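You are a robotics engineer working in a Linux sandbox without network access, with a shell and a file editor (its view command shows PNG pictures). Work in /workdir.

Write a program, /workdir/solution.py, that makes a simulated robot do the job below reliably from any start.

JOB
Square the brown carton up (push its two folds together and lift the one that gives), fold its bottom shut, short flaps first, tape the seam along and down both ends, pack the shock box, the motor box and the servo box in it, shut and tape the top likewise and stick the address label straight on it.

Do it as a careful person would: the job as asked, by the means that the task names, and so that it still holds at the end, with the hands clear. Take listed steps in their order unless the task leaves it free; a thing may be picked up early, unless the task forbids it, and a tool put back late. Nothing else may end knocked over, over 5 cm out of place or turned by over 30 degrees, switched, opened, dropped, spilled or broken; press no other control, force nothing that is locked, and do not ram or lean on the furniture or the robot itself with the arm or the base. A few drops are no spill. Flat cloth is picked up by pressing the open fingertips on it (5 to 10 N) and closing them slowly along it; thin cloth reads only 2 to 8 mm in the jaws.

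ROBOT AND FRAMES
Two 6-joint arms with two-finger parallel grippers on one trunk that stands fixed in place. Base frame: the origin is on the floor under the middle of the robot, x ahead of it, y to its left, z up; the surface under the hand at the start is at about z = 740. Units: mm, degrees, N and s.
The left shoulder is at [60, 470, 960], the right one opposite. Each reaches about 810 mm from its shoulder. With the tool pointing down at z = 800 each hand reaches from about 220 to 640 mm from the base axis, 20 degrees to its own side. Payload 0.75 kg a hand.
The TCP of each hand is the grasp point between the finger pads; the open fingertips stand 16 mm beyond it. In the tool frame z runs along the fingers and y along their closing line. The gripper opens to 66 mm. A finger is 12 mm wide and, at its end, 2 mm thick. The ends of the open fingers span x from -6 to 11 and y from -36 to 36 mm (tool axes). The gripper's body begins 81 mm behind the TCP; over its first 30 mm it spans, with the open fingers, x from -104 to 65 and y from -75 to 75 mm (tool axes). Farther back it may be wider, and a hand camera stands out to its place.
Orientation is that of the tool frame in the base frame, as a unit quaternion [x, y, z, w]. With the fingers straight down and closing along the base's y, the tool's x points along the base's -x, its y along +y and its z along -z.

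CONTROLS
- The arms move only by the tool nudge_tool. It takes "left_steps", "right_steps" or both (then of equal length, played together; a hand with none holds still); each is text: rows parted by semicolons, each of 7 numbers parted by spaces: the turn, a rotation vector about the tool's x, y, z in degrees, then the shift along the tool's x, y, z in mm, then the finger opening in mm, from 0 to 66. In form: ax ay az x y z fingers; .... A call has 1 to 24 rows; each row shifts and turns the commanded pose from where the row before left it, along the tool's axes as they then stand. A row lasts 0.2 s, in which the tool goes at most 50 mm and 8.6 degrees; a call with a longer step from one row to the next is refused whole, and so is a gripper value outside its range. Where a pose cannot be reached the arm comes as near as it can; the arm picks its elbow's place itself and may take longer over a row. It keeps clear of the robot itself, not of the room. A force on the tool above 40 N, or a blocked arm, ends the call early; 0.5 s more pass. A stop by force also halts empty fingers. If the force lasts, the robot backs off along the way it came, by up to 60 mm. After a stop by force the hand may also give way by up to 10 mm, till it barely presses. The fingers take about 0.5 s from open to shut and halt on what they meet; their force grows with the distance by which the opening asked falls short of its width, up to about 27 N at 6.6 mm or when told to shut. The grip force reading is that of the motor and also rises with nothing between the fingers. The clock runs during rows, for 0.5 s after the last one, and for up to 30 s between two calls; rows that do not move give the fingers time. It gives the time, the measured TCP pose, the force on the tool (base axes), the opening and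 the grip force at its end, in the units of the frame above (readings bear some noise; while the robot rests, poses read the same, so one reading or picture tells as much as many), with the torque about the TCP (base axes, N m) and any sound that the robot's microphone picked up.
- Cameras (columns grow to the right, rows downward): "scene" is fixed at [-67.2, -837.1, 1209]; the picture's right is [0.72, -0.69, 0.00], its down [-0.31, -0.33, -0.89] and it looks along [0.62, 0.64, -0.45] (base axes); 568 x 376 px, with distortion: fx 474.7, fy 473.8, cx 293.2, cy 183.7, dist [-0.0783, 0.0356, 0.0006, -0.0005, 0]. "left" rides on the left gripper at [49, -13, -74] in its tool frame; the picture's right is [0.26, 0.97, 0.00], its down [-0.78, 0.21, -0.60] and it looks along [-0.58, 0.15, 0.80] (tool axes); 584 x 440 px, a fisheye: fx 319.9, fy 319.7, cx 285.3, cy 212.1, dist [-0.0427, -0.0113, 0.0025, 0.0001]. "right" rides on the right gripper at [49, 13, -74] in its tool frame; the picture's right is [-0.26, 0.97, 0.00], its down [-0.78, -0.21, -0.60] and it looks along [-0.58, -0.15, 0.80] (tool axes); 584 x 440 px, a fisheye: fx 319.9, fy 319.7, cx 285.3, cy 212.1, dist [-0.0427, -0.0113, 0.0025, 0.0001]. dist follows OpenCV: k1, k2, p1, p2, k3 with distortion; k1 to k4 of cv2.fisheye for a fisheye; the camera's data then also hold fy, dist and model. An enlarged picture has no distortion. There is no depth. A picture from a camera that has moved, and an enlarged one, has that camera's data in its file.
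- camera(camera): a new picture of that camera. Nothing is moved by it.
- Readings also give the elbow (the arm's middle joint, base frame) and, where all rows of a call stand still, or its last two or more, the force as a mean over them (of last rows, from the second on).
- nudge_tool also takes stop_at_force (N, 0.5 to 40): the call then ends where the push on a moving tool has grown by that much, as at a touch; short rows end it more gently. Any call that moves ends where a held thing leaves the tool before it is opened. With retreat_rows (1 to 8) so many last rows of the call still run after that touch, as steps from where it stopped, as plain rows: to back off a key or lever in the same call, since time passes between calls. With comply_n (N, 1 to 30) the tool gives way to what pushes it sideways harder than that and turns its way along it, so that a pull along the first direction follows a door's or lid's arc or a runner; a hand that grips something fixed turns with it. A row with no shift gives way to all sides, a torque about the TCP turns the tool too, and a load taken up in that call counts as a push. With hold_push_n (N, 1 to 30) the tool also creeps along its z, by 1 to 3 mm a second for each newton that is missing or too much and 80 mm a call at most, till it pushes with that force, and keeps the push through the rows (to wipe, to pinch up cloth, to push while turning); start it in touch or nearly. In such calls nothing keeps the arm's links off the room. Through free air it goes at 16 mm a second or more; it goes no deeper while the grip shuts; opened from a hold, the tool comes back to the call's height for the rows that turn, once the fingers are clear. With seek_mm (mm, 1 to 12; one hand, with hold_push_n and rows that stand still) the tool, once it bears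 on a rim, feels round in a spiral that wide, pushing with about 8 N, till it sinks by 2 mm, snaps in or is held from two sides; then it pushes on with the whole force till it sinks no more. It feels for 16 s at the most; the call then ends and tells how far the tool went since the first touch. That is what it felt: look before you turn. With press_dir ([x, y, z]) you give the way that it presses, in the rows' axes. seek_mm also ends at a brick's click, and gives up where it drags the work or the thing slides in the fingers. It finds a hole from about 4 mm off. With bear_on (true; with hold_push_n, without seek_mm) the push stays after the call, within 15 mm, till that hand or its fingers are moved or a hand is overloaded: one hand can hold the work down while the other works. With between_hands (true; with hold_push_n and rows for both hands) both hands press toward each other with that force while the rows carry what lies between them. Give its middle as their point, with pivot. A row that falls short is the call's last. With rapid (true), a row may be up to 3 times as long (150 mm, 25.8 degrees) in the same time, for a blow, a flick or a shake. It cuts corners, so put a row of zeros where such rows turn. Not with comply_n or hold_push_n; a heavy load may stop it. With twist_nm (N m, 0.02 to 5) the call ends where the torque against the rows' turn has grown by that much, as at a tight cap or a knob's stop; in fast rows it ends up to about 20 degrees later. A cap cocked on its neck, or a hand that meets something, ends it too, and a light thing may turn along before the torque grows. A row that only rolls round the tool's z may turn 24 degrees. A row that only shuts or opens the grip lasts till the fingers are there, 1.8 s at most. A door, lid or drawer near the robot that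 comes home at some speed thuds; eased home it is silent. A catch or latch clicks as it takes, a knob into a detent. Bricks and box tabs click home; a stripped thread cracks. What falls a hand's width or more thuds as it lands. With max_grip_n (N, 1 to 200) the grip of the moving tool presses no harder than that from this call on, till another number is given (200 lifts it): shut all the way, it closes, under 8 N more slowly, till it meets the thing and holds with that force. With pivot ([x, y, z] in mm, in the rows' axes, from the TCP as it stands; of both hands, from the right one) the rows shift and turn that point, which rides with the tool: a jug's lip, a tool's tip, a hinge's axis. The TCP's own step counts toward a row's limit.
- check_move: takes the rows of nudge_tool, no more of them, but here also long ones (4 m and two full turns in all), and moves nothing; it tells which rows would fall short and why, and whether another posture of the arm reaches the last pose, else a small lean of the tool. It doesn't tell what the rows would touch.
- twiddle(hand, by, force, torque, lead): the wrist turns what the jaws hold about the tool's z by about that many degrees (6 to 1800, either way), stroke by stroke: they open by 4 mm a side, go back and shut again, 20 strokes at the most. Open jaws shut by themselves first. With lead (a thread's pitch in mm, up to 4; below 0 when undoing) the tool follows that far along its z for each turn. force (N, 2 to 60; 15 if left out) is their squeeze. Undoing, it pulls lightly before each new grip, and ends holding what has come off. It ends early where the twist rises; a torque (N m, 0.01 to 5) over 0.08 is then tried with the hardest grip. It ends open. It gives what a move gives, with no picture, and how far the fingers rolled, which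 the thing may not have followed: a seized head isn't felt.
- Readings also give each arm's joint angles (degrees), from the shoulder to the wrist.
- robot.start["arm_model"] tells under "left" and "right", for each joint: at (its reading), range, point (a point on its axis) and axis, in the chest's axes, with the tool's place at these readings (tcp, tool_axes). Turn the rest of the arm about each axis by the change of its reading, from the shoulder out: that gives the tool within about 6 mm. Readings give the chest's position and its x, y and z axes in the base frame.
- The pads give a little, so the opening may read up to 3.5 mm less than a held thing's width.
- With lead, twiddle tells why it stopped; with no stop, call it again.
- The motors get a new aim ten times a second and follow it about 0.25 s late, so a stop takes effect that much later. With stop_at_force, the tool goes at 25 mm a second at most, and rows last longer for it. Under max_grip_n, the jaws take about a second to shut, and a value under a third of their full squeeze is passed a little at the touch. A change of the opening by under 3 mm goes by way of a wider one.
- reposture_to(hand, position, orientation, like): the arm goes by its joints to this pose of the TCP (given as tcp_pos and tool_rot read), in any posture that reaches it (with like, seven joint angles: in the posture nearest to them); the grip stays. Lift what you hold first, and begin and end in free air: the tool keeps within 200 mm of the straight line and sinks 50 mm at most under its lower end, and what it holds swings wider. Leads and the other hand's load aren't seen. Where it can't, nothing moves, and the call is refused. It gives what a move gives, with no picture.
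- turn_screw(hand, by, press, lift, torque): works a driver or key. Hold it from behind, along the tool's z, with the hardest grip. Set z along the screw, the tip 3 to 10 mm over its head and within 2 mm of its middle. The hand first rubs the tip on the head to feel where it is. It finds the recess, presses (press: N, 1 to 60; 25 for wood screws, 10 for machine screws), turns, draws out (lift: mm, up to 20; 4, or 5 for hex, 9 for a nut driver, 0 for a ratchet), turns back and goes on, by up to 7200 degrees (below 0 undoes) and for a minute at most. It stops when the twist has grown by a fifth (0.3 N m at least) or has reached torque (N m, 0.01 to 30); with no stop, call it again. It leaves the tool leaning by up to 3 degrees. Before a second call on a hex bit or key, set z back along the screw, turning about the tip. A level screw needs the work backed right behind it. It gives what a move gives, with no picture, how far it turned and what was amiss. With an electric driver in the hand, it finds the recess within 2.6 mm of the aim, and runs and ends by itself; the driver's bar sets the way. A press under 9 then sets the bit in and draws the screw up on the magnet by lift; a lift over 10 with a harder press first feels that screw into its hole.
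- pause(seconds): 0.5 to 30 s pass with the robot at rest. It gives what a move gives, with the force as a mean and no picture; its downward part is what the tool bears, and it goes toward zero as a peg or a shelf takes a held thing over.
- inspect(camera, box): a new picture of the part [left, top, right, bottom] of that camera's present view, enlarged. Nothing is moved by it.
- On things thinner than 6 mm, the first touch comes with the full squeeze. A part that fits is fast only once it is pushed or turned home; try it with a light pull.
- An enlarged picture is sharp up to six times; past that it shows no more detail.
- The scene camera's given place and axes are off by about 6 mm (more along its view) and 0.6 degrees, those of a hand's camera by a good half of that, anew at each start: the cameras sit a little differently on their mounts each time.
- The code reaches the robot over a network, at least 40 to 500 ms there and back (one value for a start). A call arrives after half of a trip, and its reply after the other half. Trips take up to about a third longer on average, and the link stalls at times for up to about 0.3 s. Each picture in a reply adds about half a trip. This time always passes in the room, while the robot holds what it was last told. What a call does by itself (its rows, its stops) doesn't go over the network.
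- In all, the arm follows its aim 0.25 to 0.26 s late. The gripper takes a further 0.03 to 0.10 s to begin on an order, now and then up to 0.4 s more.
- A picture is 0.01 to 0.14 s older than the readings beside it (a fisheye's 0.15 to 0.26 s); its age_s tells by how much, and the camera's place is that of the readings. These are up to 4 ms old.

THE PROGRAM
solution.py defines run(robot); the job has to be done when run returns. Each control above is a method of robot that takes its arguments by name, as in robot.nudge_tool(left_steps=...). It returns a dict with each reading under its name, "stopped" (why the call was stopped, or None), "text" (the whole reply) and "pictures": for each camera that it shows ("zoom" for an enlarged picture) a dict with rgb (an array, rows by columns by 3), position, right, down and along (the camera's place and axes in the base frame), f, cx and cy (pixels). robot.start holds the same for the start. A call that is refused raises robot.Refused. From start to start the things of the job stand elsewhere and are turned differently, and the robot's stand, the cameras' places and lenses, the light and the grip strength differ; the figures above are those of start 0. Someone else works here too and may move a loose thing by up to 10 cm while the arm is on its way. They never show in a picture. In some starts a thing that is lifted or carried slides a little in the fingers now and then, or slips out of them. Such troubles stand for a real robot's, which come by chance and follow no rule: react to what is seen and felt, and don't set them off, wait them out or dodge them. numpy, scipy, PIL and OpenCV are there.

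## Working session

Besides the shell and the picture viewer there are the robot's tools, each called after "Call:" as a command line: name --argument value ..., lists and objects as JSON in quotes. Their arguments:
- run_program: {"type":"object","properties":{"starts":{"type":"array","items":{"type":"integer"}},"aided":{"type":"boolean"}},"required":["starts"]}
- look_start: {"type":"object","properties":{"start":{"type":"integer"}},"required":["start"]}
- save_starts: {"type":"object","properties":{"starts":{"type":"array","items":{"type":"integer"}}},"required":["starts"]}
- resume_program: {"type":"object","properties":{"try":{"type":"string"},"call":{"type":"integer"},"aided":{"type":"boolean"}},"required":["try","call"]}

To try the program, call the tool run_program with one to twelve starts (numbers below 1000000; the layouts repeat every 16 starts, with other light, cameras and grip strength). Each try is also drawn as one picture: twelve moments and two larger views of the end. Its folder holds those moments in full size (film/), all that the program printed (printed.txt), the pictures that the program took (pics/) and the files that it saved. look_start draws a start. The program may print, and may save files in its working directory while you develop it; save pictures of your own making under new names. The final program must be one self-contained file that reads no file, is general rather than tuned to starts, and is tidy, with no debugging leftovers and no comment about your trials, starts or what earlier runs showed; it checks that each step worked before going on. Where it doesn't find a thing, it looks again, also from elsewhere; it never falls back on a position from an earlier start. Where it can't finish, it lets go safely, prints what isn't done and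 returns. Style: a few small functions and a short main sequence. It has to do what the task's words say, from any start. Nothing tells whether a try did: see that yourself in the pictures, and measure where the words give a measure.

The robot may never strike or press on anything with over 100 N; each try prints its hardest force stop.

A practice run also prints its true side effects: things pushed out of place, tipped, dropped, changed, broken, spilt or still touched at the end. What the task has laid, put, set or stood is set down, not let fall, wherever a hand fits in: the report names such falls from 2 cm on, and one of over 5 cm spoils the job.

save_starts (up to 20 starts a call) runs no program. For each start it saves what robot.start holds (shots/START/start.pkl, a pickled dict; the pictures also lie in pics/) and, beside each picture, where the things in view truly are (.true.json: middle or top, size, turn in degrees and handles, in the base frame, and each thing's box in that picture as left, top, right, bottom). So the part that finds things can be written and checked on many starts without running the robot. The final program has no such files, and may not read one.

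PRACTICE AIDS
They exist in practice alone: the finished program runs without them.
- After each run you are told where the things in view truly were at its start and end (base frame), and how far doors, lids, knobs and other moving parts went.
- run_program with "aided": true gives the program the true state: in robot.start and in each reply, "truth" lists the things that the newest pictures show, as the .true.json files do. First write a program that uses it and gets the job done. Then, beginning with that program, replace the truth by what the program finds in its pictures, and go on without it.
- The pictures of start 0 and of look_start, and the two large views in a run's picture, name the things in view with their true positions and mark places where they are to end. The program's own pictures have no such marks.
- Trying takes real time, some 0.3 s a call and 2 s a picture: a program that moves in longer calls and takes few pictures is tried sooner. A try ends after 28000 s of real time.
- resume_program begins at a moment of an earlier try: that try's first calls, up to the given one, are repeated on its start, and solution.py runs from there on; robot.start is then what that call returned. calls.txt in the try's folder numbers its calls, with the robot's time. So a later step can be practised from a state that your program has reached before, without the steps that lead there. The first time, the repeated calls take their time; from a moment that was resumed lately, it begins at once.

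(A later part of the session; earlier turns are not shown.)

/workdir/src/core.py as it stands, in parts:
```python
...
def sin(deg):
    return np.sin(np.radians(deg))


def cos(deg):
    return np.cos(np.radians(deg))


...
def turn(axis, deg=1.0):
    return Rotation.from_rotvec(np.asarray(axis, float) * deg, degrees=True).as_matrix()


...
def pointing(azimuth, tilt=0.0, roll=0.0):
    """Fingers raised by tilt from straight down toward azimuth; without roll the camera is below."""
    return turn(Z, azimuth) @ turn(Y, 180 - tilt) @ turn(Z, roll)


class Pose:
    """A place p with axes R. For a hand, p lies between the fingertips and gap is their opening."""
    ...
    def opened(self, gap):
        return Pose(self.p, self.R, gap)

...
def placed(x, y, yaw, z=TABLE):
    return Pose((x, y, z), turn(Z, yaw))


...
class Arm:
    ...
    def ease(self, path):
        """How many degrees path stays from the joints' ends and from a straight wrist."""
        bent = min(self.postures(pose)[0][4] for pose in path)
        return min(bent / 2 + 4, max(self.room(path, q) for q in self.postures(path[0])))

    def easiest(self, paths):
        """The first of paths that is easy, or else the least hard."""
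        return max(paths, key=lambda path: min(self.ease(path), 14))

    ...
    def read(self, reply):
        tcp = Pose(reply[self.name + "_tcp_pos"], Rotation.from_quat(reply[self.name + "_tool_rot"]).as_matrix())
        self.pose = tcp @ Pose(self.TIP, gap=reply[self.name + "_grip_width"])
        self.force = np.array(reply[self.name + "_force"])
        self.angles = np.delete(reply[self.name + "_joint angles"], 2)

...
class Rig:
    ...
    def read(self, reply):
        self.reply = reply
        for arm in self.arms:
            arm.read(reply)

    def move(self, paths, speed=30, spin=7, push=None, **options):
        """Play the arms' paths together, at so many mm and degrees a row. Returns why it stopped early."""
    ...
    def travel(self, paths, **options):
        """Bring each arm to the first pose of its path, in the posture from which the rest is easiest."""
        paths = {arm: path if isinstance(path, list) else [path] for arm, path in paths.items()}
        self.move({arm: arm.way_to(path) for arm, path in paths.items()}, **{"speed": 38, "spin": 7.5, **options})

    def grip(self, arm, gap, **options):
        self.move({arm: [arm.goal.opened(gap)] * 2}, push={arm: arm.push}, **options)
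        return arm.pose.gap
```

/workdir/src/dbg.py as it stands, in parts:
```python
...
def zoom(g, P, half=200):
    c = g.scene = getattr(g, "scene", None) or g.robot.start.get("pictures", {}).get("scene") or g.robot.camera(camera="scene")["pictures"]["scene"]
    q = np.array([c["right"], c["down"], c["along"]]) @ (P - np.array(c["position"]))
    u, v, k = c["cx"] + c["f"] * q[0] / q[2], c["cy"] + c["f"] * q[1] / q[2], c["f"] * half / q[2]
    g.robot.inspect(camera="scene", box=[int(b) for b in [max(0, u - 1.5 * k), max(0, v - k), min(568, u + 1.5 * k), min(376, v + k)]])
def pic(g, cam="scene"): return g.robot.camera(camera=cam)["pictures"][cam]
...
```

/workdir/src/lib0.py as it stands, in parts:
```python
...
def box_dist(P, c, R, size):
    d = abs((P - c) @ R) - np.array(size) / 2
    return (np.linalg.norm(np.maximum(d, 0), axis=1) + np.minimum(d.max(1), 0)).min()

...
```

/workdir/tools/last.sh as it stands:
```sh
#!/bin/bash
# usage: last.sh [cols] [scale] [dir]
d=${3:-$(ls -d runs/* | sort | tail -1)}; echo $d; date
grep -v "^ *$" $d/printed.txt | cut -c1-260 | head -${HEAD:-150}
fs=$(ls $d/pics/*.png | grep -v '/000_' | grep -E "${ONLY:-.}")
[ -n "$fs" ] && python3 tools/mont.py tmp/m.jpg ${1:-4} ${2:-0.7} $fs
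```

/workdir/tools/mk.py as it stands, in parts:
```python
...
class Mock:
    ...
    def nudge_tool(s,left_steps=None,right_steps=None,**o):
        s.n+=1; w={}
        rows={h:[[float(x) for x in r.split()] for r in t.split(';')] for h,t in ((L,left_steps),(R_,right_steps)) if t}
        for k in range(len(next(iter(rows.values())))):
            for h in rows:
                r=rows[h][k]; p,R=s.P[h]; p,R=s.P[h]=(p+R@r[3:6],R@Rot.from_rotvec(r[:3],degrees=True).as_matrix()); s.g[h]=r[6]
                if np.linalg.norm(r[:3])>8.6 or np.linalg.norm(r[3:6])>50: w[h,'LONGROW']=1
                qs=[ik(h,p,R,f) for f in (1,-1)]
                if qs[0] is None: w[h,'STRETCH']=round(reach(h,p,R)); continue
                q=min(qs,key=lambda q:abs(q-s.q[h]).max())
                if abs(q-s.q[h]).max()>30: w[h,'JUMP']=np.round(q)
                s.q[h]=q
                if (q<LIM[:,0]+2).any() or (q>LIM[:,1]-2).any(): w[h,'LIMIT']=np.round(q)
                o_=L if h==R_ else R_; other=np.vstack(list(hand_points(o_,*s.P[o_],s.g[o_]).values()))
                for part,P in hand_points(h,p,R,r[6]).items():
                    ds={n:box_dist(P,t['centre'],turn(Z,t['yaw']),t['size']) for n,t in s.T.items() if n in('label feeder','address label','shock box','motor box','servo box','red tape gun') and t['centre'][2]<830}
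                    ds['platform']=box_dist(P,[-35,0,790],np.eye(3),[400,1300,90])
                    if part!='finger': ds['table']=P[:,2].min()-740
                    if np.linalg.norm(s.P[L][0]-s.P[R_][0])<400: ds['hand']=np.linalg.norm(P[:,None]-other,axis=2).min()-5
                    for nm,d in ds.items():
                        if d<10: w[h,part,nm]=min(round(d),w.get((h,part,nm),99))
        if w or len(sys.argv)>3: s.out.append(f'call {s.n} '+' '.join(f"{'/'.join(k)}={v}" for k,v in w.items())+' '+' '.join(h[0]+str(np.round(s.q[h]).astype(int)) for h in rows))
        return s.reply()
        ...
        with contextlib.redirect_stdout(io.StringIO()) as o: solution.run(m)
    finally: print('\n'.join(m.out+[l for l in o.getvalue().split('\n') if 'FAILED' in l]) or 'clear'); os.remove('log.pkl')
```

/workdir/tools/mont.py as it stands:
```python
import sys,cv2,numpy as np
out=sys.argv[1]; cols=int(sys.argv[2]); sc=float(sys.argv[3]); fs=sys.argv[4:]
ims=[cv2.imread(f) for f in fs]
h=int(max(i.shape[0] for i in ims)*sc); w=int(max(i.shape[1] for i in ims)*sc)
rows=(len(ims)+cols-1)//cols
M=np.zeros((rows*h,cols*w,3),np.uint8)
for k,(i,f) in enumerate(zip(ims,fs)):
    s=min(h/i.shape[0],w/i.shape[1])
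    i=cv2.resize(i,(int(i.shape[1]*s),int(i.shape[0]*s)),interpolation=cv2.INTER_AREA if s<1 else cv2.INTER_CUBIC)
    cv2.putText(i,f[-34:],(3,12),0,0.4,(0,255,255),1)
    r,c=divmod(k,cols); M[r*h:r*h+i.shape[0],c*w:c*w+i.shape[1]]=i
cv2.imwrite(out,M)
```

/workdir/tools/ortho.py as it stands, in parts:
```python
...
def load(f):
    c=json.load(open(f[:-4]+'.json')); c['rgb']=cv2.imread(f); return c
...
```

```bash
cd /workdir; python3 - <<'E'
s=open('tools/mk.py').read()
s=s.replace("                    ds['platform']=","""                    if 'red tape gun' in ds:
                        t=s.T['red tape gun']; Rg=turn(Z,t['yaw']); o0=np.array(t['centre'])-Rg@(93.5,17.6,0)
                        ds['red tape gun']=min(box_dist(P,o0+Rg@c,Rg,z) for c,z in (((0,0,0),(120,22,34)),((123,26,0),(100,100,50)),((123,26,0),(30,30,58)),((205,-15,0),(85,60,52))))
                    ds['platform']=""")
open('tools/mk.py','w').write(s)
E
python3 tools/mk.py e1.py runs/039_start6:194
```

```text
call 215 right/rail/red tape gun=7 right/housing/red tape gun=7 l[ 80  50  78 -79  57  52] r[ -1  34 115  80  64 -23]
```

Call:
resume_program --try "runs/039_start6" --call 194 --aided true

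```text
start 6: the program ran to its end; ended at 414 s after 38 calls; force stops 0; side effects: none; picture: runs/041_start6/film.png
truly, at the start (base frame, mm): brown carton middle [503.0, -113.0, 742.0], turned -97.0 degrees; shock box middle [409.0, 196.0, 758.0], turned -77.0 degrees; brown carton inside top [459.0, -108.0, 818.0], turned -97.0 degrees; motor box middle [344.0, 120.0, 767.0], turned -77.0 degrees; servo box middle [319.0, 233.0, 762.0], turned -77.0 degrees; address label middle [585.0, 154.0, 815.0], turned -96.0 degrees; spares board middle [370.0, 177.0, 743.0], turned -77.0 degrees; brown carton left bottom flap middle [423.0, -73.0, 748.0], turned to 0.0 degrees (shut 90.0, open 0.0); brown carton front bottom flap middle [415.0, -103.0, 742.0], turned to 0.0 degrees (shut 90.0, open 0.0); brown carton back bottom flap middle [398.0, -252.0, 751.0], turned to 0.0 degrees (shut 90.0, open 0.0); brown carton left wall middle [507.0, -83.0, 748.0], turned to 2.0 degrees (shut 90.0, open 0.0); label feeder middle [611.0, 151.0, 777.0], turned -96.0 degrees; brown carton right bottom flap middle [398.0, -282.0, 744.0], turned to -0.0 degrees (shut 90.0, open 0.0); brown carton back wall middle [486.0, -262.0, 751.0], turned to 178.0 degrees (shut 90.0, open 0.0); brown carton left top flap middle [591.0, -93.0, 748.0], turned to 0.0 degrees (shut 90.0, open 0.0); brown carton front top flap middle [592.0, -124.0, 742.0], turned to 0.0 degrees (shut 90.0, open 0.0)
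truly, at the end (base frame, mm): brown carton middle [464.0, -139.0, 792.0], turned -64.0 degrees; shock box middle [409.0, 196.0, 758.0], turned -77.0 degrees; motor box middle [344.0, 120.0, 767.0], turned -77.0 degrees; servo box middle [319.0, 233.0, 762.0], turned -77.0 degrees; address label middle [585.0, 154.0, 815.0], turned -96.0 degrees; brown carton left top flap middle [350.0, -79.0, 878.0], turned to -0.8 degrees (shut 90.0, open 0.0); brown carton right wall middle [444.0, -272.0, 793.0], turned to 87.4 degrees (shut 90.0, open 0.0); brown carton left wall middle [350.0, -79.0, 793.0], turned to 87.4 degrees (shut 90.0, open 0.0); brown carton right top flap middle [444.0, -271.0, 878.0], turned to 0.3 degrees (shut 90.0, open 0.0); brown carton left bottom flap middle [368.0, -113.0, 746.0], turned to 89.9 degrees (shut 90.0, open 0.0); red tape gun middle [441.0, -473.0, 769.0], turned -11.0 degrees; brown carton front top flap middle [464.0, -139.0, 881.0], turned to 1.5 degrees (shut 90.0, open 0.0); brown carton back wall middle [329.0, -212.0, 793.0], turned to 92.6 degrees (shut 90.0, open 0.0); brown carton back top flap middle [330.0, -212.0, 882.0], turned to 0.0 degrees (shut 90.0, open 0.0); brown carton front bottom flap middle [430.0, -156.0, 742.0], turned to 90.2 degrees (shut 90.0, open 0.0); brown carton back bottom flap middle [363.0, -195.0, 742.0], turned to 89.6 degrees (shut 90.0, open 0.0)
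truly, parts that move: brown carton left bottom flap turns from 90 (shut) to 0 (open) degrees: 0 at the start, 0 to 90 on the way, 89.9 at the end; brown carton front bottom flap turns from 90 (shut) to 0 (open) degrees: 0 at the start, 0 to 90.3 on the way, 90.2 at the end; brown carton back bottom flap turns from 90 (shut) to 0 (open) degrees: 0 at the start, 0 to 89.9 on the way, 89.6 at the end; brown carton left wall turns from 90 (shut) to 0 (open) degrees: 2 at the start, 2 to 87.4 on the way, 87.4 at the end; brown carton right bottom flap turns from 90 (shut) to 0 (open) degrees: -0 at the start, -0 to 94.7 on the way, 92.8 at the end; brown carton back wall turns from 90 (shut) to 0 (open) degrees: 178 at the start, 92.6 to 178 on the way, 92.6 at the end; brown carton left top flap turns from 90 (shut) to 0 (open) degrees: 0 at the start, -0.8 to 0 on the way, -0.8 at the end; brown carton front top flap turns from 90 (shut) to 0 (open) degrees: 0 at the start, 0 to 1.9 on the way, 1.5 at the end
```

```bash
cd /workdir; ONLY="zoom|left|right" tools/last.sh 6 0.5 | grep -v "roll_over" ; grep -E "^(201|204|218|219|221) " runs/041*/printed.txt
```

```text
runs/041_start6
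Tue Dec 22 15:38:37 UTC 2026
left ease 19.39227411844316
right ease 11.344040363146213
202   T: label[585 154 815]y-96.0t0 carton[ 315 -246  867]y-77.0t90 bbf=90 bw=93 fbf=90 ftf=1 in[ 390 -229  912] lbf=90 ltf=-1 lw=87 rbf=95 rtf=0 rw=87 motor[344 120 767]y-77.0t0 servo[319 233 762]y-77.0t0 shock[409 196 758]y-77.0t0
205   T: carton[ 318 -239  913]y-75.0t105 in[ 401 -215  935]
207   T: carton[ 343 -220  952]y-68.0t136 in[ 422 -188  927]
209   T: carton[ 381 -191  941]y-63.0t166 in[ 436 -162  878]
211   T: carton[ 403 -170  899]y-62.0t178 in[ 441 -148  821]
214   T: carton[ 400 -169  895]y-60.0t180 in[ 438 -147  819] rbf=93 gun[ 441 -473  769]y-11.0t0
left ease 17.189235685786365
right ease 10.145015011230676
219   T: carton[ 404 -161  896]y-64.0t180 ftf=2 in[ 444 -142  819]
221   T: carton[ 421 -152  915]y-65.0t164 in[ 442 -145  829]
223   T: carton[ 447 -140  897]y-64.0t134 in[ 427 -155  812]
225   T: carton[ 462 -139  845]y-63.0t104 btf=0
227   T: carton[ 464 -138  792]y-64.0t90
230   T: carton[ 464 -139  792]y-64.0t90
232   T: board[370 177 743]y-77.0t0
201 roll_over l [367 -127 850] e[-1.7 0.6 -1.8] r[0 0 0] F[-4 14 2] g20.0
201 roll_over r [417 -345 852] e[1.5 -0.6 0. ] r[0 0 0] F[6 -10 -3] g19.8
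204 roll_over l [360 -120 874] e[-4. -1.2 -9.9] r[0 0 -1] F[-1 7 -4] g20.1
204 roll_over r [419 -335 884] e[-0.4 -2.2 -0.5] r[0 0 0] F[2 -11 -3] g20.0
218 roll_over l [340 -76 813] e[1.9 1.3 -4. ] r[0 0 0] F[-6 12 1] g20.1
218 roll_over r [443 -274 816] e[1.3 -1.1 -1.4] r[0 0 0] F[10 -10 -3] g20.2
219   T: carton[ 404 -161  896]y-64.0t180 ftf=2 in[ 444 -142  819]
221   T: carton[ 421 -152  915]y-65.0t164 in[ 442 -145  829]
```

View /workdir/tmp/m.jpg

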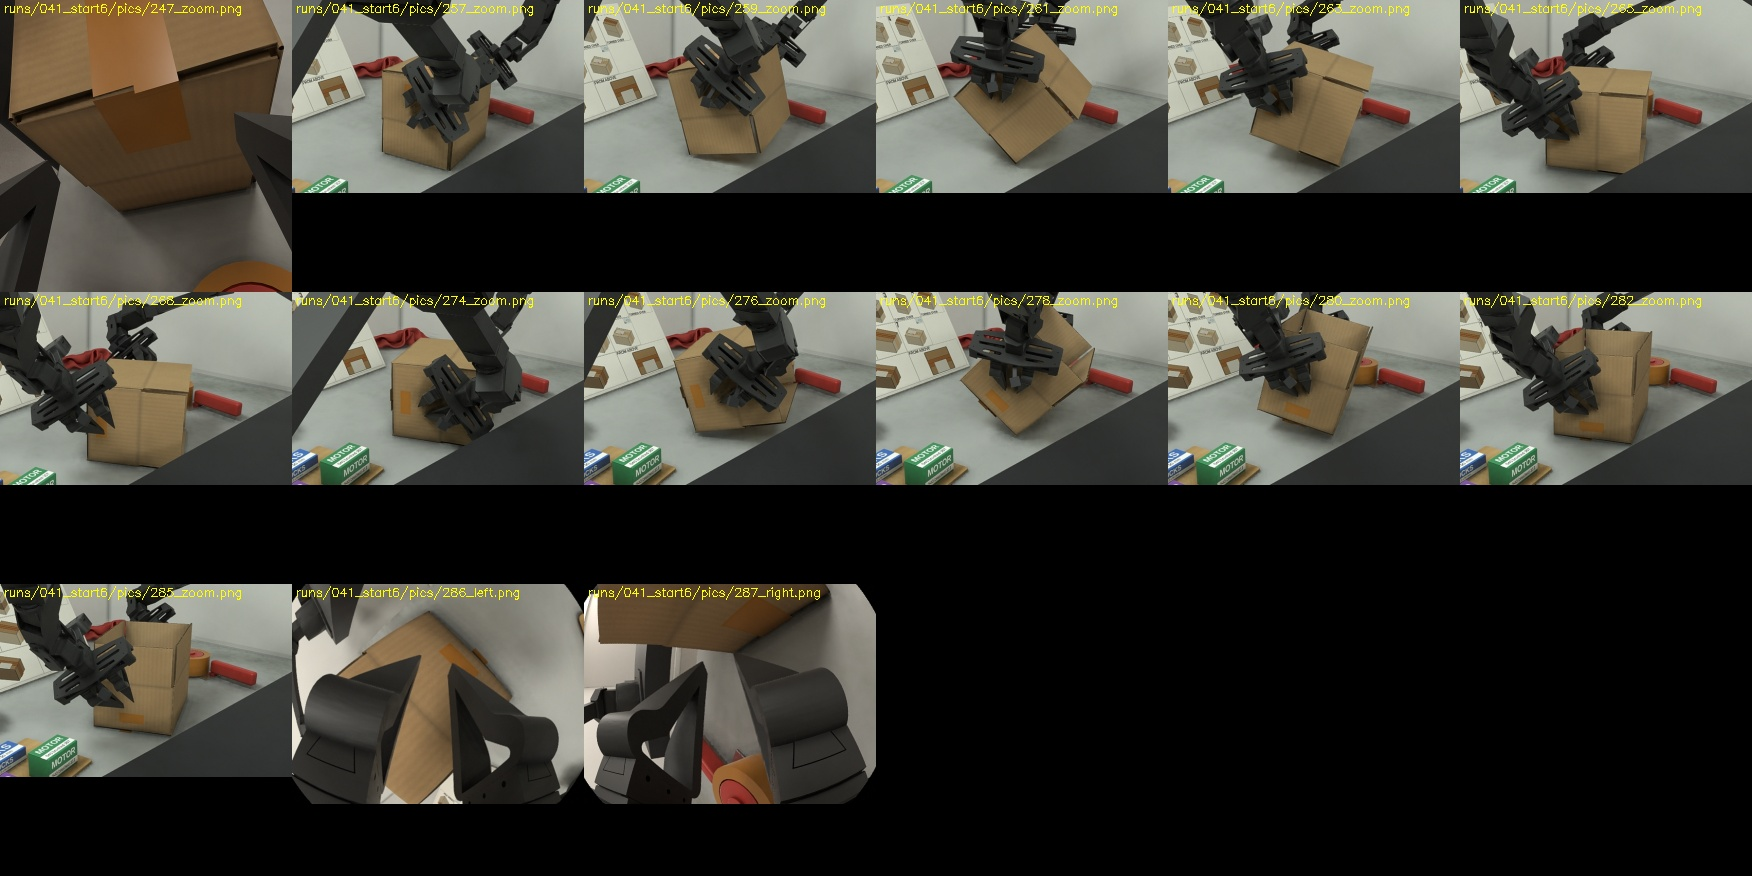

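```bash
cd /workdir; cp src/e1.py src/e1_041.py; cat > src/e1.py <<'E'
def end_of(g,B,arm): return B@placed(0,0,180*(arm is g.left),0)@Pose((-105,0,0))
def hook(angle,r,gap,tilt,roll):
    return Pose((r*sin(angle),0,r*cos(angle)),pointing(0,tilt,roll))@Pose((0,-np.sign(roll)*gap/2,0),gap=gap)
def fork(angle,depth,gap,tilt,roll,lag=0,r=52):
    return Pose((0,75,3),turn(X,angle))@Pose((depth,0,r),turn(X,lag))@Pose((0,gap/2*(lag>0),0),pointing(0,tilt,roll),gap)
def both(g,B,make,options):
    paths={arm:arm.easiest([[end_of(g,B,arm)@p for p in make(*o)] for o in options]) for arm in g.arms}
    print("ease",[round(a.ease(paths[a])) for a in paths]); return paths
def part(paths,a,b=None): return {arm:p[a:b] for arm,p in paths.items()}
def main(g):
    L,R=g.arms
    B=placed(397,-175.5,116,841)
    g.move({a:a.goal+Z*110 for a in g.arms})
    P=both(g,B,lambda t,ro:[hook(22,65,66,t,ro)+Z*85]+[hook(*a,t,ro) for a in ((22,65,66),(0,58,66),(-25,55,50),(-50,54,30),(-75,53,30),(-100,52,30),(-50,54,30),(-25,110,30))],[(t,ro) for t in (45,38,55) for ro in (90,-90)])
    g.travel(P); pic(g,"left"); pic(g,"right"); g.move(part(P,1,2),speed=12); zoom(g,B.p)
    g.move(part(P,2,5),speed=8); zoom(g,B.p); g.move(part(P,5,7),speed=8,push={L:-Z*4,R:-Z*4}); g.robot.pause(seconds=7); zoom(g,B.p); g.move(part(P,7),speed=12); zoom(g,B.p)
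    P=both(g,B,lambda t,ro:[fork(0,30,50,t,ro,r=115),fork(0,30,50,t,ro)]+[fork(0,30,w,t,ro) for w in (35,20,10,0,0)]+[fork(a,30,w,t,ro,lag) for a,w,lag in ((-25,0,0),(-50,0,0),(-60,20,12),(-80,34,40),(-100,34,65),(-55,34,15))]+[fork(-45,20,34,t,ro,10,r=115)],[(t,ro) for t in (50,42,58) for ro in (180,)])
    g.travel(P); pic(g,"left"); pic(g,"right"); g.move(part(P,1,7),speed=12); zoom(g,B.p)
    g.move(part(P,7,9),speed=8,spin=5); zoom(g,B.p); g.move(part(P,9,12),speed=6,push={L:-Z*4,R:-Z*4}); g.robot.pause(seconds=7); zoom(g,B.p); g.move(part(P,12),speed=12); zoom(g,B.p)
E
python3 -c "
import sys; sys.path.insert(0,'src')
from core import *
print(pointing(0,45,90)[:,1])"; tail -1 runs/041_start6/calls.txt; sed -i "s/if 'FAILED' in l\]/if 'FAILED' in l or 'ease' in l]/" tools/mk.py; python3 tools/mk.py e1.py runs/041_start6:232 v
```

```text
[7.07106781e-01 2.22044605e-16 7.07106781e-01]
232 413.3 s camera
call 234 right/LIMIT=[  6.  50.  47.  39. 127.  97.] l[ 51  23  90  53  45 -33] r[  6  50  47  39 127  97]
call 235 right/LIMIT=[  6.  49.  50.  39. 125.  90.] l[61 28 72  2 40 86] r[  8  21  86  43  88 -26]
call 238  l[61 33 81  4 27 85] r[  8  30  92  43  79 -35]
call 240  l[61 25 97  6 18 82] r[  2  34  86  40  83 -38]
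call 242  l[ 61  30 101  10  11  78] r[  1  40  87  40  79 -42]
call 245  l[61 18 93  4 29 84] r[  1  28  82  40  91 -32]
call 247  l[ 53  31  75  21  25 154] r[  7  10 108  47  84  56]
call 250  l[ 53  36  80  32  16 142] r[  7  18 112  48  77  47]
call 252  l[ 38  51  64  79  53 132] r[ -5  13 143  82  67 -31]
call 254  l[ 38  55  65  73  44 121] r[ -4  19 142  75  60 -22]
call 257  l[ 34  45  60  63  52 134] r[-11  -4 145  61  72  -2]
ease [10, 30]
ease [12, 33]
```

```bash
cd /workdir; sed -i 's/    g.move({a:a.goal+Z\*110 for a in g.arms})/    g.move({a:Pose(a.goal.p+Z*110,turn(B.R@X,-35)@a.goal.R) for a in g.arms})/' src/e1.py; python3 tools/mk.py e1.py runs/041_start6:232
```

```text
ease [10, 30]
ease [12, 33]
```

Call:
resume_program --try "runs/041_start6" --call 232 --aided true

```text
start 6: the program ran to its end; ended at 471 s after 27 calls; force stops 0; side effects: none; picture: runs/042_start6/film.png
truly, at the start (base frame, mm): brown carton middle [503.0, -113.0, 742.0], turned -97.0 degrees; shock box middle [409.0, 196.0, 758.0], turned -77.0 degrees; brown carton inside top [459.0, -108.0, 818.0], turned -97.0 degrees; motor box middle [344.0, 120.0, 767.0], turned -77.0 degrees; servo box middle [319.0, 233.0, 762.0], turned -77.0 degrees; address label middle [585.0, 154.0, 815.0], turned -96.0 degrees; spares board middle [370.0, 177.0, 743.0], turned -77.0 degrees; brown carton left bottom flap middle [423.0, -73.0, 748.0], turned to 0.0 degrees (shut 90.0, open 0.0); brown carton front bottom flap middle [415.0, -103.0, 742.0], turned to 0.0 degrees (shut 90.0, open 0.0); brown carton back bottom flap middle [398.0, -252.0, 751.0], turned to 0.0 degrees (shut 90.0, open 0.0); brown carton left wall middle [507.0, -83.0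, 748.0], turned to 2.0 degrees (shut 90.0, open 0.0); label feeder middle [611.0, 151.0, 777.0], turned -96.0 degrees; brown carton right bottom flap middle [398.0, -282.0, 744.0], turned to -0.0 degrees (shut 90.0, open 0.0); brown carton back wall middle [486.0, -262.0, 751.0], turned to 178.0 degrees (shut 90.0, open 0.0); brown carton left top flap middle [591.0, -93.0, 748.0], turned to 0.0 degrees (shut 90.0, open 0.0); brown carton front top flap middle [592.0, -124.0, 742.0], turned to 0.0 degrees (shut 90.0, open 0.0)
truly, at the end (base frame, mm): brown carton middle [470.0, -140.0, 792.0], turned -66.0 degrees; shock box middle [409.0, 196.0, 758.0], turned -77.0 degrees; brown carton inside top [400.0, -171.0, 748.0], turned -66.0 degrees; motor box middle [344.0, 120.0, 767.0], turned -77.0 degrees; servo box middle [319.0, 233.0, 762.0], turned -77.0 degrees; address label middle [585.0, 154.0, 815.0], turned -96.0 degrees; brown carton back top flap middle [301.0, -222.0, 860.0], turned to -63.4 degrees (shut 90.0, open 0.0); brown carton front top flap middle [500.0, -127.0, 862.0], turned to -59.4 degrees (shut 90.0, open 0.0); brown carton left top flap middle [343.0, -47.0, 858.0], turned to -60.4 degrees (shut 90.0, open 0.0); brown carton right top flap middle [458.0, -300.0, 861.0], turned to -54.6 degrees (shut 90.0, open 0.0); brown carton back wall middle [332.0, -208.0, 792.0], turned to 92.6 degrees (shut 90.0, open 0.0); brown carton left wall middle [358.0, -76.0, 792.0], turned to 87.4 degrees (shut 90.0, open 0.0); brown carton right wall middle [444.0, -272.0, 792.0], turned to 87.4 degrees (shut 90.0, open 0.0); label feeder middle [611.0, 151.0, 777.0], turned -96.0 degrees; brown carton front bottom flap middle [435.0, -155.0, 742.0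], turned to 90.1 degrees (shut 90.0, open 0.0); brown carton left bottom flap middle [375.0, -111.0, 746.0], turned to 89.8 degrees (shut 90.0, open 0.0)
truly, parts that move: brown carton left bottom flap turns from 90 (shut) to 0 (open) degrees: 0 at the start, 0 to 90 on the way, 89.8 at the end; brown carton front bottom flap turns from 90 (shut) to 0 (open) degrees: 0 at the start, 0 to 90.3 on the way, 90.1 at the end; brown carton back bottom flap turns from 90 (shut) to 0 (open) degrees: 0 at the start, 0 to 90 on the way, 90 at the end; brown carton left wall turns from 90 (shut) to 0 (open) degrees: 2 at the start, 2 to 87.4 on the way, 87.4 at the end; brown carton right bottom flap turns from 90 (shut) to 0 (open) degrees: -0 at the start, -0 to 94.7 on the way, 91.8 at the end; brown carton back wall turns from 90 (shut) to 0 (open) degrees: 178 at the start, 92.6 to 178 on the way, 92.6 at the end; brown carton left top flap turns from 90 (shut) to 0 (open) degrees: 0 at the start, -102.9 to 0 on the way, -60.4 at the end; brown carton front top flap turns from 90 (shut) to 0 (open) degrees: 0 at the start, -101.7 to 1.9 on the way, -59.4 at the end
```

```bash
cd /workdir; ONLY="zoom|left|right" tools/last.sh 5 0.6
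```

```text
runs/042_start6
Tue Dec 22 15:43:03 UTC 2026
234 main l [310 -31 933] e[-3.8 1.2 -4.3] r[0 1 0] F[0 -1 -4] g20.1
234 main r [467 -319 935] e[1.3 -1.6 -2.3] r[-1 0 0] F[9 0 -1] g20.0
ease [10, 30]
235 main l [348 -79 964] e[-2.  1.1 -2.4] r[0 0 0] F[-5 6 -2] g65.7
235 main r [445 -270 960] e[2.1 -1. -2.9] r[0 0 0] F[8 2 1] g65.8
236   T: label[585 154 815]y-96.0t0 carton[ 464 -139  792]y-64.0t90 bbf=90 btf=0 bw=93 ftf=2 in[ 395 -173  748] lbf=90 ltf=-1 lw=87 rbf=93 rtf=0 rw=87 motor[344 120 767]y-77.0t0 servo[319 233 762]y-77.0t0 shock[409 196 758]y-77.0t0
238 main l [348 -78 881] e[-2.  1.2 -0.4] r[0 0 0] F[0 -1 2] g65.7
238 main r [444 -269 878] e[1.5 -0.1 -0.4] r[0 0 0] F[2 0 2] g65.8
241 main l [327 -36 871] e[-1. -3.1 4.2] r[-1 0 0] F[4 -9 1] g31.1
241 main r [463 -308 867] e[-2.8 8.9 1.8] r[0 0 1] F[-7 3 4] g30.0
242   T: carton[ 464 -138  792]y-64.0t90 in[ 394 -171  748] ltf=-43 rbf=92 rtf=-42 gun[ 441 -473  769]y-11.0t0
243 main l [320 -23 821] e[-3.7 1. -1.6] r[0 0 0] F[0 -1 6] g31.1
243 main r [471 -324 820] e[0.8 1. -1.7] r[0 0 0] F[0 2 5] g29.9
245   T: ftf=1 ltf=-103 rtf=-104
246 main l [324 -27 927] e[-1.7 1.5 -4.5] r[1 0 0] F[0 -1 -4] g30.5
246 main r [468 -322 926] e[-0. -1. -4.1] r[0 0 0] F[0 0 -4] g29.5
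247   T: carton[ 464 -139  792]y-65.0t90 in[ 395 -172  748] ltf=-60 rtf=-55
ease [12, 33]
248 main l [428 -74 957] e[-3.  0.9 -2.3] r[0 0 0] F[-4 5 0] g50.5
248 main r [365 -277 958] e[2.4 -0.9 -1.3] r[0 0 0] F[6 0 -1] g49.7
251 main l [431 -73 893] e[-0.7 2. -2.8] r[0 -1 -1] F[0 1 4] g2.2
251 main r [364 -277 894] e[1.9 -0.8 -2. ] r[0 0 0] F[0 -2 2] g2.4
252   T: carton[ 466 -137  792]y-64.0t90 btf=1 ftf=-1 in[ 397 -171  748]
253 main l [464 -56 873] e[-3.7 1.4 -4. ] r[1 -2 -2] F[-7 5 1] g2.9
253 main r [330 -294 877] e[3. -0.5 -0.5] r[0 1 -1] F[1 0 4] g2.7
254   T: carton[ 467 -137  793]y-64.0t90 btf=-46 fbf=90 ftf=-48 in[ 398 -170  748]
255 main l [484 -51 829] e[-5.9 -4.7 3.6] r[-1 0 0] F[0 -2 7] g34.9
255 main r [306 -305 823] e[1.8 -0.8 -1.8] r[-1 0 0] F[-4 -1 7] g34.9
257   T: carton[ 470 -140  792]y-66.0t90 btf=-108 ftf=-102 in[ 400 -171  748]
258 main l [510 -22 909] e[-3.  2.7 -6.6] r[0 0 0] F[1 -1 -4] g34.2
258 main r [283 -327 914] e[1.4 -0.6 -1.8] r[-1 0 0] F[3 0 -3] g34.4
259   T: btf=-63 ftf=-59 feeder[611 151 777]y-96.0t0
```

View /workdir/tmp/m.jpg

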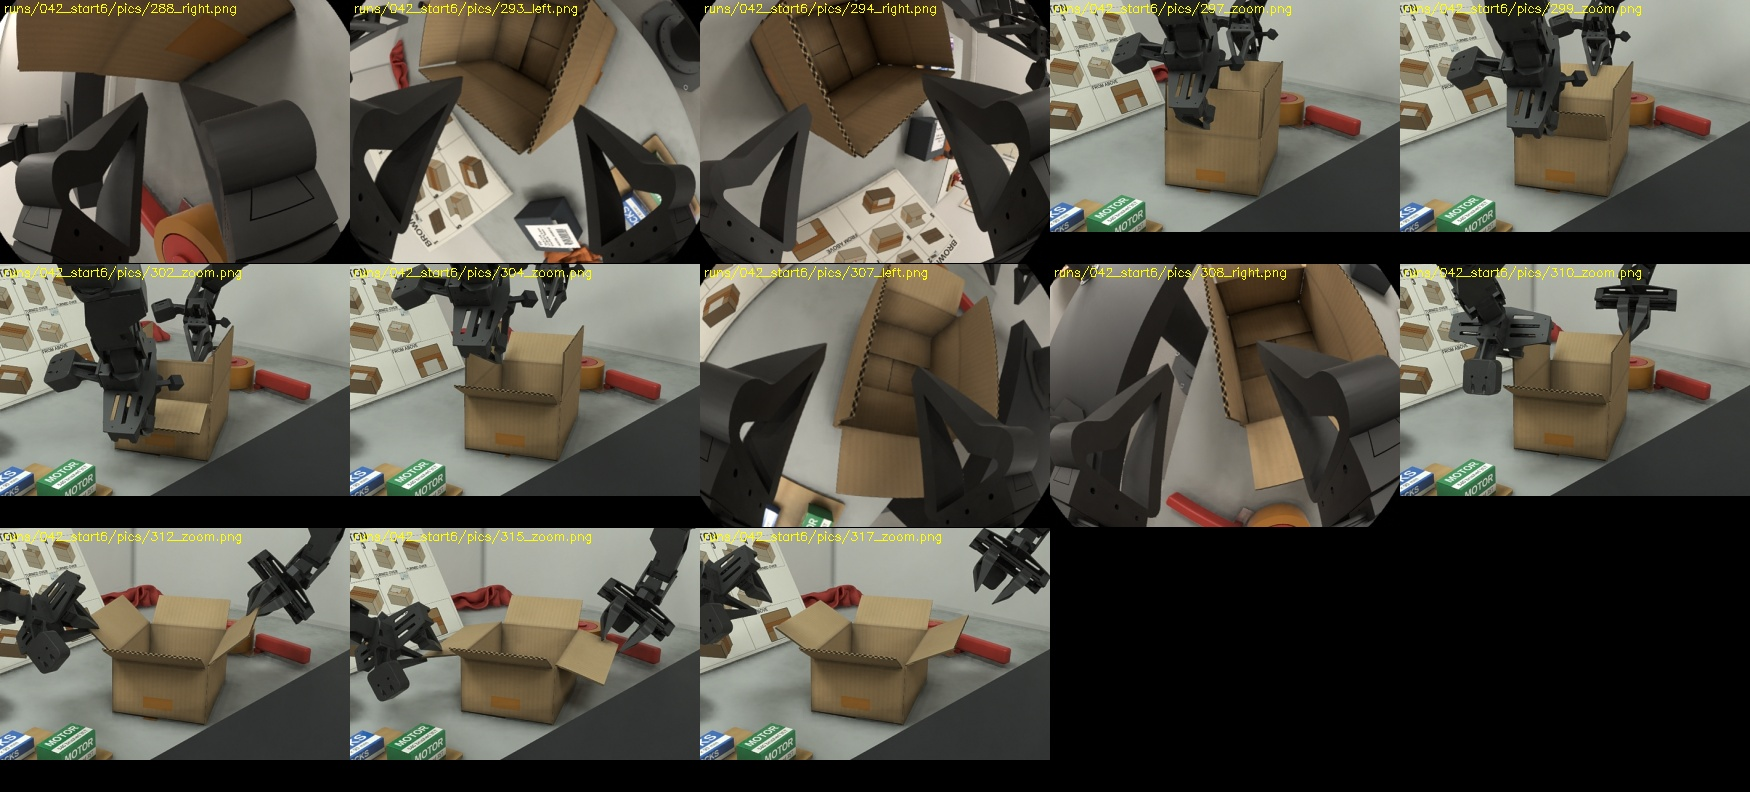

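```bash
cd /workdir; cp src/e1.py src/e1_042.py; cat tools/ortho.py tools/top2.py; python3 - <<'E'
import json
for t in json.load(open('shots/6/pics/000_scene.true.json'))['things']:
    if 'carton' not in t['name']: print(t)
E
```

```text
import sys,json,cv2,numpy as np
sys.path.insert(0,'src')
from lib0 import *
def load(f):
    c=json.load(open(f[:-4]+'.json')); c['rgb']=cv2.imread(f); return c
def proj(c,P):
    q=(P-np.array(c['position']))@np.array([c['right'],c['down'],c['along']]).T
    d=c.get('dist')
    if c.get('model')=='fisheye' or (d is not None and len(d)==4):
        r=np.hypot(q[...,0],q[...,1]); t=np.arctan2(r,q[...,2]); k=t*(1+d[0]*t**2+d[1]*t**4+d[2]*t**6+d[3]*t**8)/np.maximum(r,1e-9); xy=q[...,:2]*k[...,None]
    else:
        xy=q[...,:2]/q[...,2:]
        if d is not None:
            r2=(xy**2).sum(-1,keepdims=True); xy=xy*(1+d[0]*r2+d[1]*r2**2)
    return xy*[c['f'],c.get('fy',c['f'])]+[c['cx'],c['cy']]
def ortho(c,O,ex,ey,xs,ys,k):
    gx,gy=np.meshgrid(np.arange(xs[0],xs[1],1/k),np.arange(ys[1],ys[0],-1/k))
    uv=proj(c,O+gx[...,None]*ex+gy[...,None]*ey).astype(np.float32)
    im=cv2.remap(c['rgb'],uv,None,cv2.INTER_CUBIC); im=(255*(im/255.)**.6).astype(np.uint8); ov=im.copy()
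    for x in range(xs[0],xs[1],20): cv2.line(ov,(int((x-xs[0])*k),0),(int((x-xs[0])*k),9999),(255,255,0),1); cv2.putText(im,str(x),(int((x-xs[0])*k)+2,12),0,.4,(0,255,255))
    for y in range(ys[0],ys[1],20): cv2.line(ov,(0,int((ys[1]-y)*k)),(9999,int((ys[1]-y)*k)),(255,255,0),1); cv2.putText(im,str(y),(2,int((ys[1]-y)*k)-2),0,.4,(0,255,255))
    return cv2.addWeighted(im,.75,ov,.25,0)
import sys; sys.path.insert(0,'tools')
from ortho import *
ims=[]
for n in range(16):
    c=load(f'shots/{n}/pics/000_scene.png'); k=0.33
    gy,gx=np.meshgrid(np.arange(400,-800,-1/k),np.arange(900,100,-1/k))
    P=np.dstack([gx,gy,gx*0+742]); uv=proj(c,P).astype(np.float32); uv[((P-c['position'])@c['along'])<50]=-9
    im=cv2.remap(c['rgb'],uv,None,cv2.INTER_LINEAR); im=(255*(im/255.)**.7).astype(np.uint8)
    px=lambda p:(int((400-p[1])*k),int((900-p[0])*k))
    T={}
    for cam in['scene','left','right']:
        for t in json.load(open(f'shots/{n}/pics/000_{cam}.true.json'))['things']: T[t['name']]=t
    for nm in('label feeder','spares board','red tape gun','shock box','motor box','servo box'):
        if nm in T:
            t=T[nm]; R=turn(Z,t['yaw']); cv2.polylines(im,[np.array([px(t['centre']+R@(np.array(t['size'])*[a,b,0]/2)) for a,b in((1,1),(1,-1),(-1,-1),(-1,1))])],True,(255,0,255),1)
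    for h in SH: cv2.circle(im,px(SH[h]),int(595*k),(0,200,0),1)
    for x in range(200,900,100):
        for y in range(-700,400,100): cv2.circle(im,px((x,y)),2 if (x,y)==(400,-200) else 1,(0,0,255) if (x,y)==(400,-200) else (255,255,0),-1)
    cv2.putText(im,str(n),(3,16),0,.6,(0,255,255),2); ims.append(im)
    print(n,*[f"{nm.split()[-1] if 'box' not in nm else nm[:5]}({T[nm]['centre'][0]:.0f},{T[nm]['centre'][1]:.0f},{T[nm]['yaw']:.0f})" for nm in('brown carton','label feeder','spares board','red tape gun') if nm in T])
cv2.imwrite('tmp/m.jpg',np.vstack([np.hstack(ims[i:i+4]) for i in range(0,16,4)]))
{'name': 'shock box', 'centre': [409.0, 196.0, 758.0], 'size': [120.0, 42.0, 24.0], 'yaw': -77.0, 'tilt': 0, 'foot_top_z': [746.0, 770.0], 'box': [153, 252, 229, 308]}
{'name': 'motor box', 'centre': [344.0, 120.0, 767.0], 'size': [76.0, 42.0, 42.0], 'yaw': -77.0, 'tilt': 0, 'foot_top_z': [746.0, 788.0], 'box': [231, 246, 283, 298]}
{'name': 'servo box', 'centre': [319.0, 233.0, 762.0], 'size': [62.0, 46.0, 32.0], 'yaw': -77.0, 'tilt': 0, 'foot_top_z': [746.0, 778.0], 'box': [175, 285, 234, 339]}
{'name': 'address label', 'centre': [585.0, 154.0, 815.0], 'size': [76.0, 114.0, 0.0], 'yaw': -96.0, 'tilt': 0, 'foot_top_z': [814.0, 816.0], 'box': [129, 193, 193, 221]}
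{'name': 'spares board', 'centre': [370.0, 177.0, 743.0], 'size': [220.0, 150.0, 6.0], 'yaw': -77.0, 'tilt': 0, 'foot_top_z': [740.0, 746.0], 'box': [137, 249, 298, 350]}
{'name': 'label feeder', 'centre': [611.0, 151.0, 777.0], 'size': [120.0, 118.0, 75.0], 'yaw': -96.0, 'tilt': 0, 'foot_top_z': [740.0, 815.0], 'box': [114, 188, 198, 256]}
```

View /workdir/tmp/top.jpg

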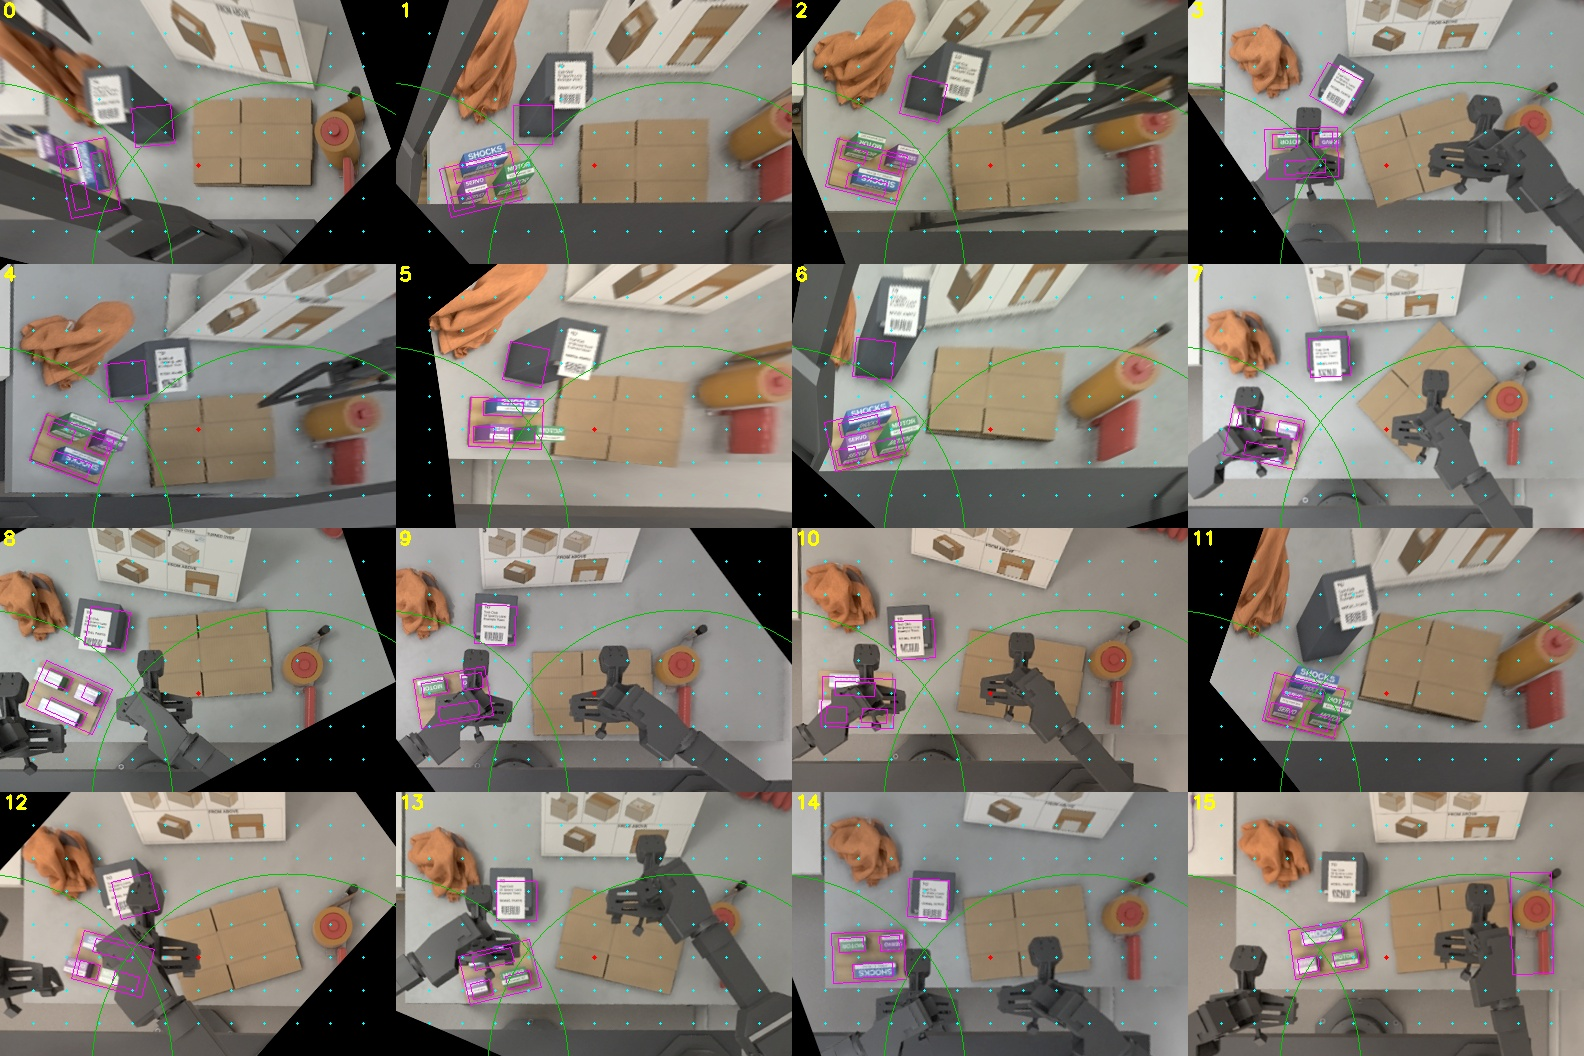

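```bash
cd /workdir; cat > src/e1.py <<'E'
def main(g):
    L,R=g.arms; g.robot.quiet=True
    B=placed(401,-174,114)
    P=B@Pose((-70,0,65),pointing(180,0,0),66)
    g.travel({R:P+Z*140,L:Pose((380,150,930),pointing(-60,10),66)}); g.move({R:[P,P+B.R@X*-105]},speed=10); g.move({R:R.goal+Z*150}); pic(g,"right")
    for name,x in (("shock box",-62),("motor box",-9),("servo box",50)):
        pic(g,"left"); t=g.robot.truth[name]; h=t["size"][2]
        box=placed(*t["centre"][:2],t["yaw"],746+h); spot=placed(335,0,-60,740+h)
        hold=Pose((0,0,-15),pointing(0,15),66)
        g.travel({L:box@hold+Z*90}); pic(g,"left"); g.move({L:box@hold},speed=12); print(g.grip(L,0))
        hold=hold.opened(0)
        g.move({L:[box@hold+Z*80,spot@hold+Z*86]},speed=20); pic(g); g.move({L:spot@hold},speed=10); g.grip(L,66); g.move({L:[L.goal+Z*80,Pose((330,220,930),pointing(-60,10),66)]})
        hold=Pose((0,0,-13),pointing(180,0),66)
        g.travel({R:spot@hold+Z*170}); pic(g,"right"); t=g.robot.truth[name]; box=placed(*t["centre"][:2],t["yaw"],740+h)
        g.move({R:[box@hold+Z*60,box@hold]},speed=14); w=g.grip(R,0); hold=hold.opened(0)
        t=g.robot.truth["inside"]; B=placed(*t["top"][:2],t["yaw"]+180)
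        put=B@Pose((x,0,8+h+6),turn(Z,90))@hold
        g.move({R:[box@hold+Z*170,put+Z*150]},speed=25); pic(g,"right"); g.robot.quiet=False; g.move({R:put},speed=12); zoom(g,B.p+Z*100); g.grip(R,w+9); g.robot.quiet=True; pic(g,"right"); g.move({R:R.goal+Z*160},speed=20); pic(g,"right")
E
tail -1 runs/042_start6/calls.txt; python3 tools/mk.py e1.py runs/042_start6:259
```

```text
259 470.8 s inspect
call 270 left/finger/shock box=10 l[ 33  30 108  20  32 -59]
call 271 left/finger/shock box=-12 l[ 33  30 108  20  32 -59]
call 280 right/STRETCH=606 r[ 61  58  20   0 100 -56]
call 281 right/STRETCH=606 r[ 61  58  20   0 100 -56]
call 282 right/STRETCH=606 right/JUMP=[ 51.  50.  31.  -0.  97. -10.] r[33 18 88  0 72 10]
call 294 left/finger/motor box=-14 l[ 48  28 107  14  32 -40]
call 302 right/STRETCH=606 r[ 62  58  20   0 101 -53]
call 303 right/STRETCH=606 r[ 62  58  20   0 101 -53]
call 304 right/STRETCH=606 right/JUMP=[ 57.  50.  27.  -0. 101. -15.] r[40 19 83  0 76 16]
call 315 left/finger/servo box=8 l[ 37  18 130  26  22 -63]
call 316 left/finger/servo box=-15 l[ 37  18 130  26  22 -63]
call 317 left/finger/servo box=9 l[60 34 79  0 51  0]
call 324 right/STRETCH=606 r[ 62  55  25   0  99 -55]
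call 325 right/STRETCH=606 r[ 62  55  25   0  99 -55]
call 326 right/STRETCH=606 right/JUMP=[ 59.  52.  25.  -0. 100.   3.] r[47 23 78  0 77 23]
```

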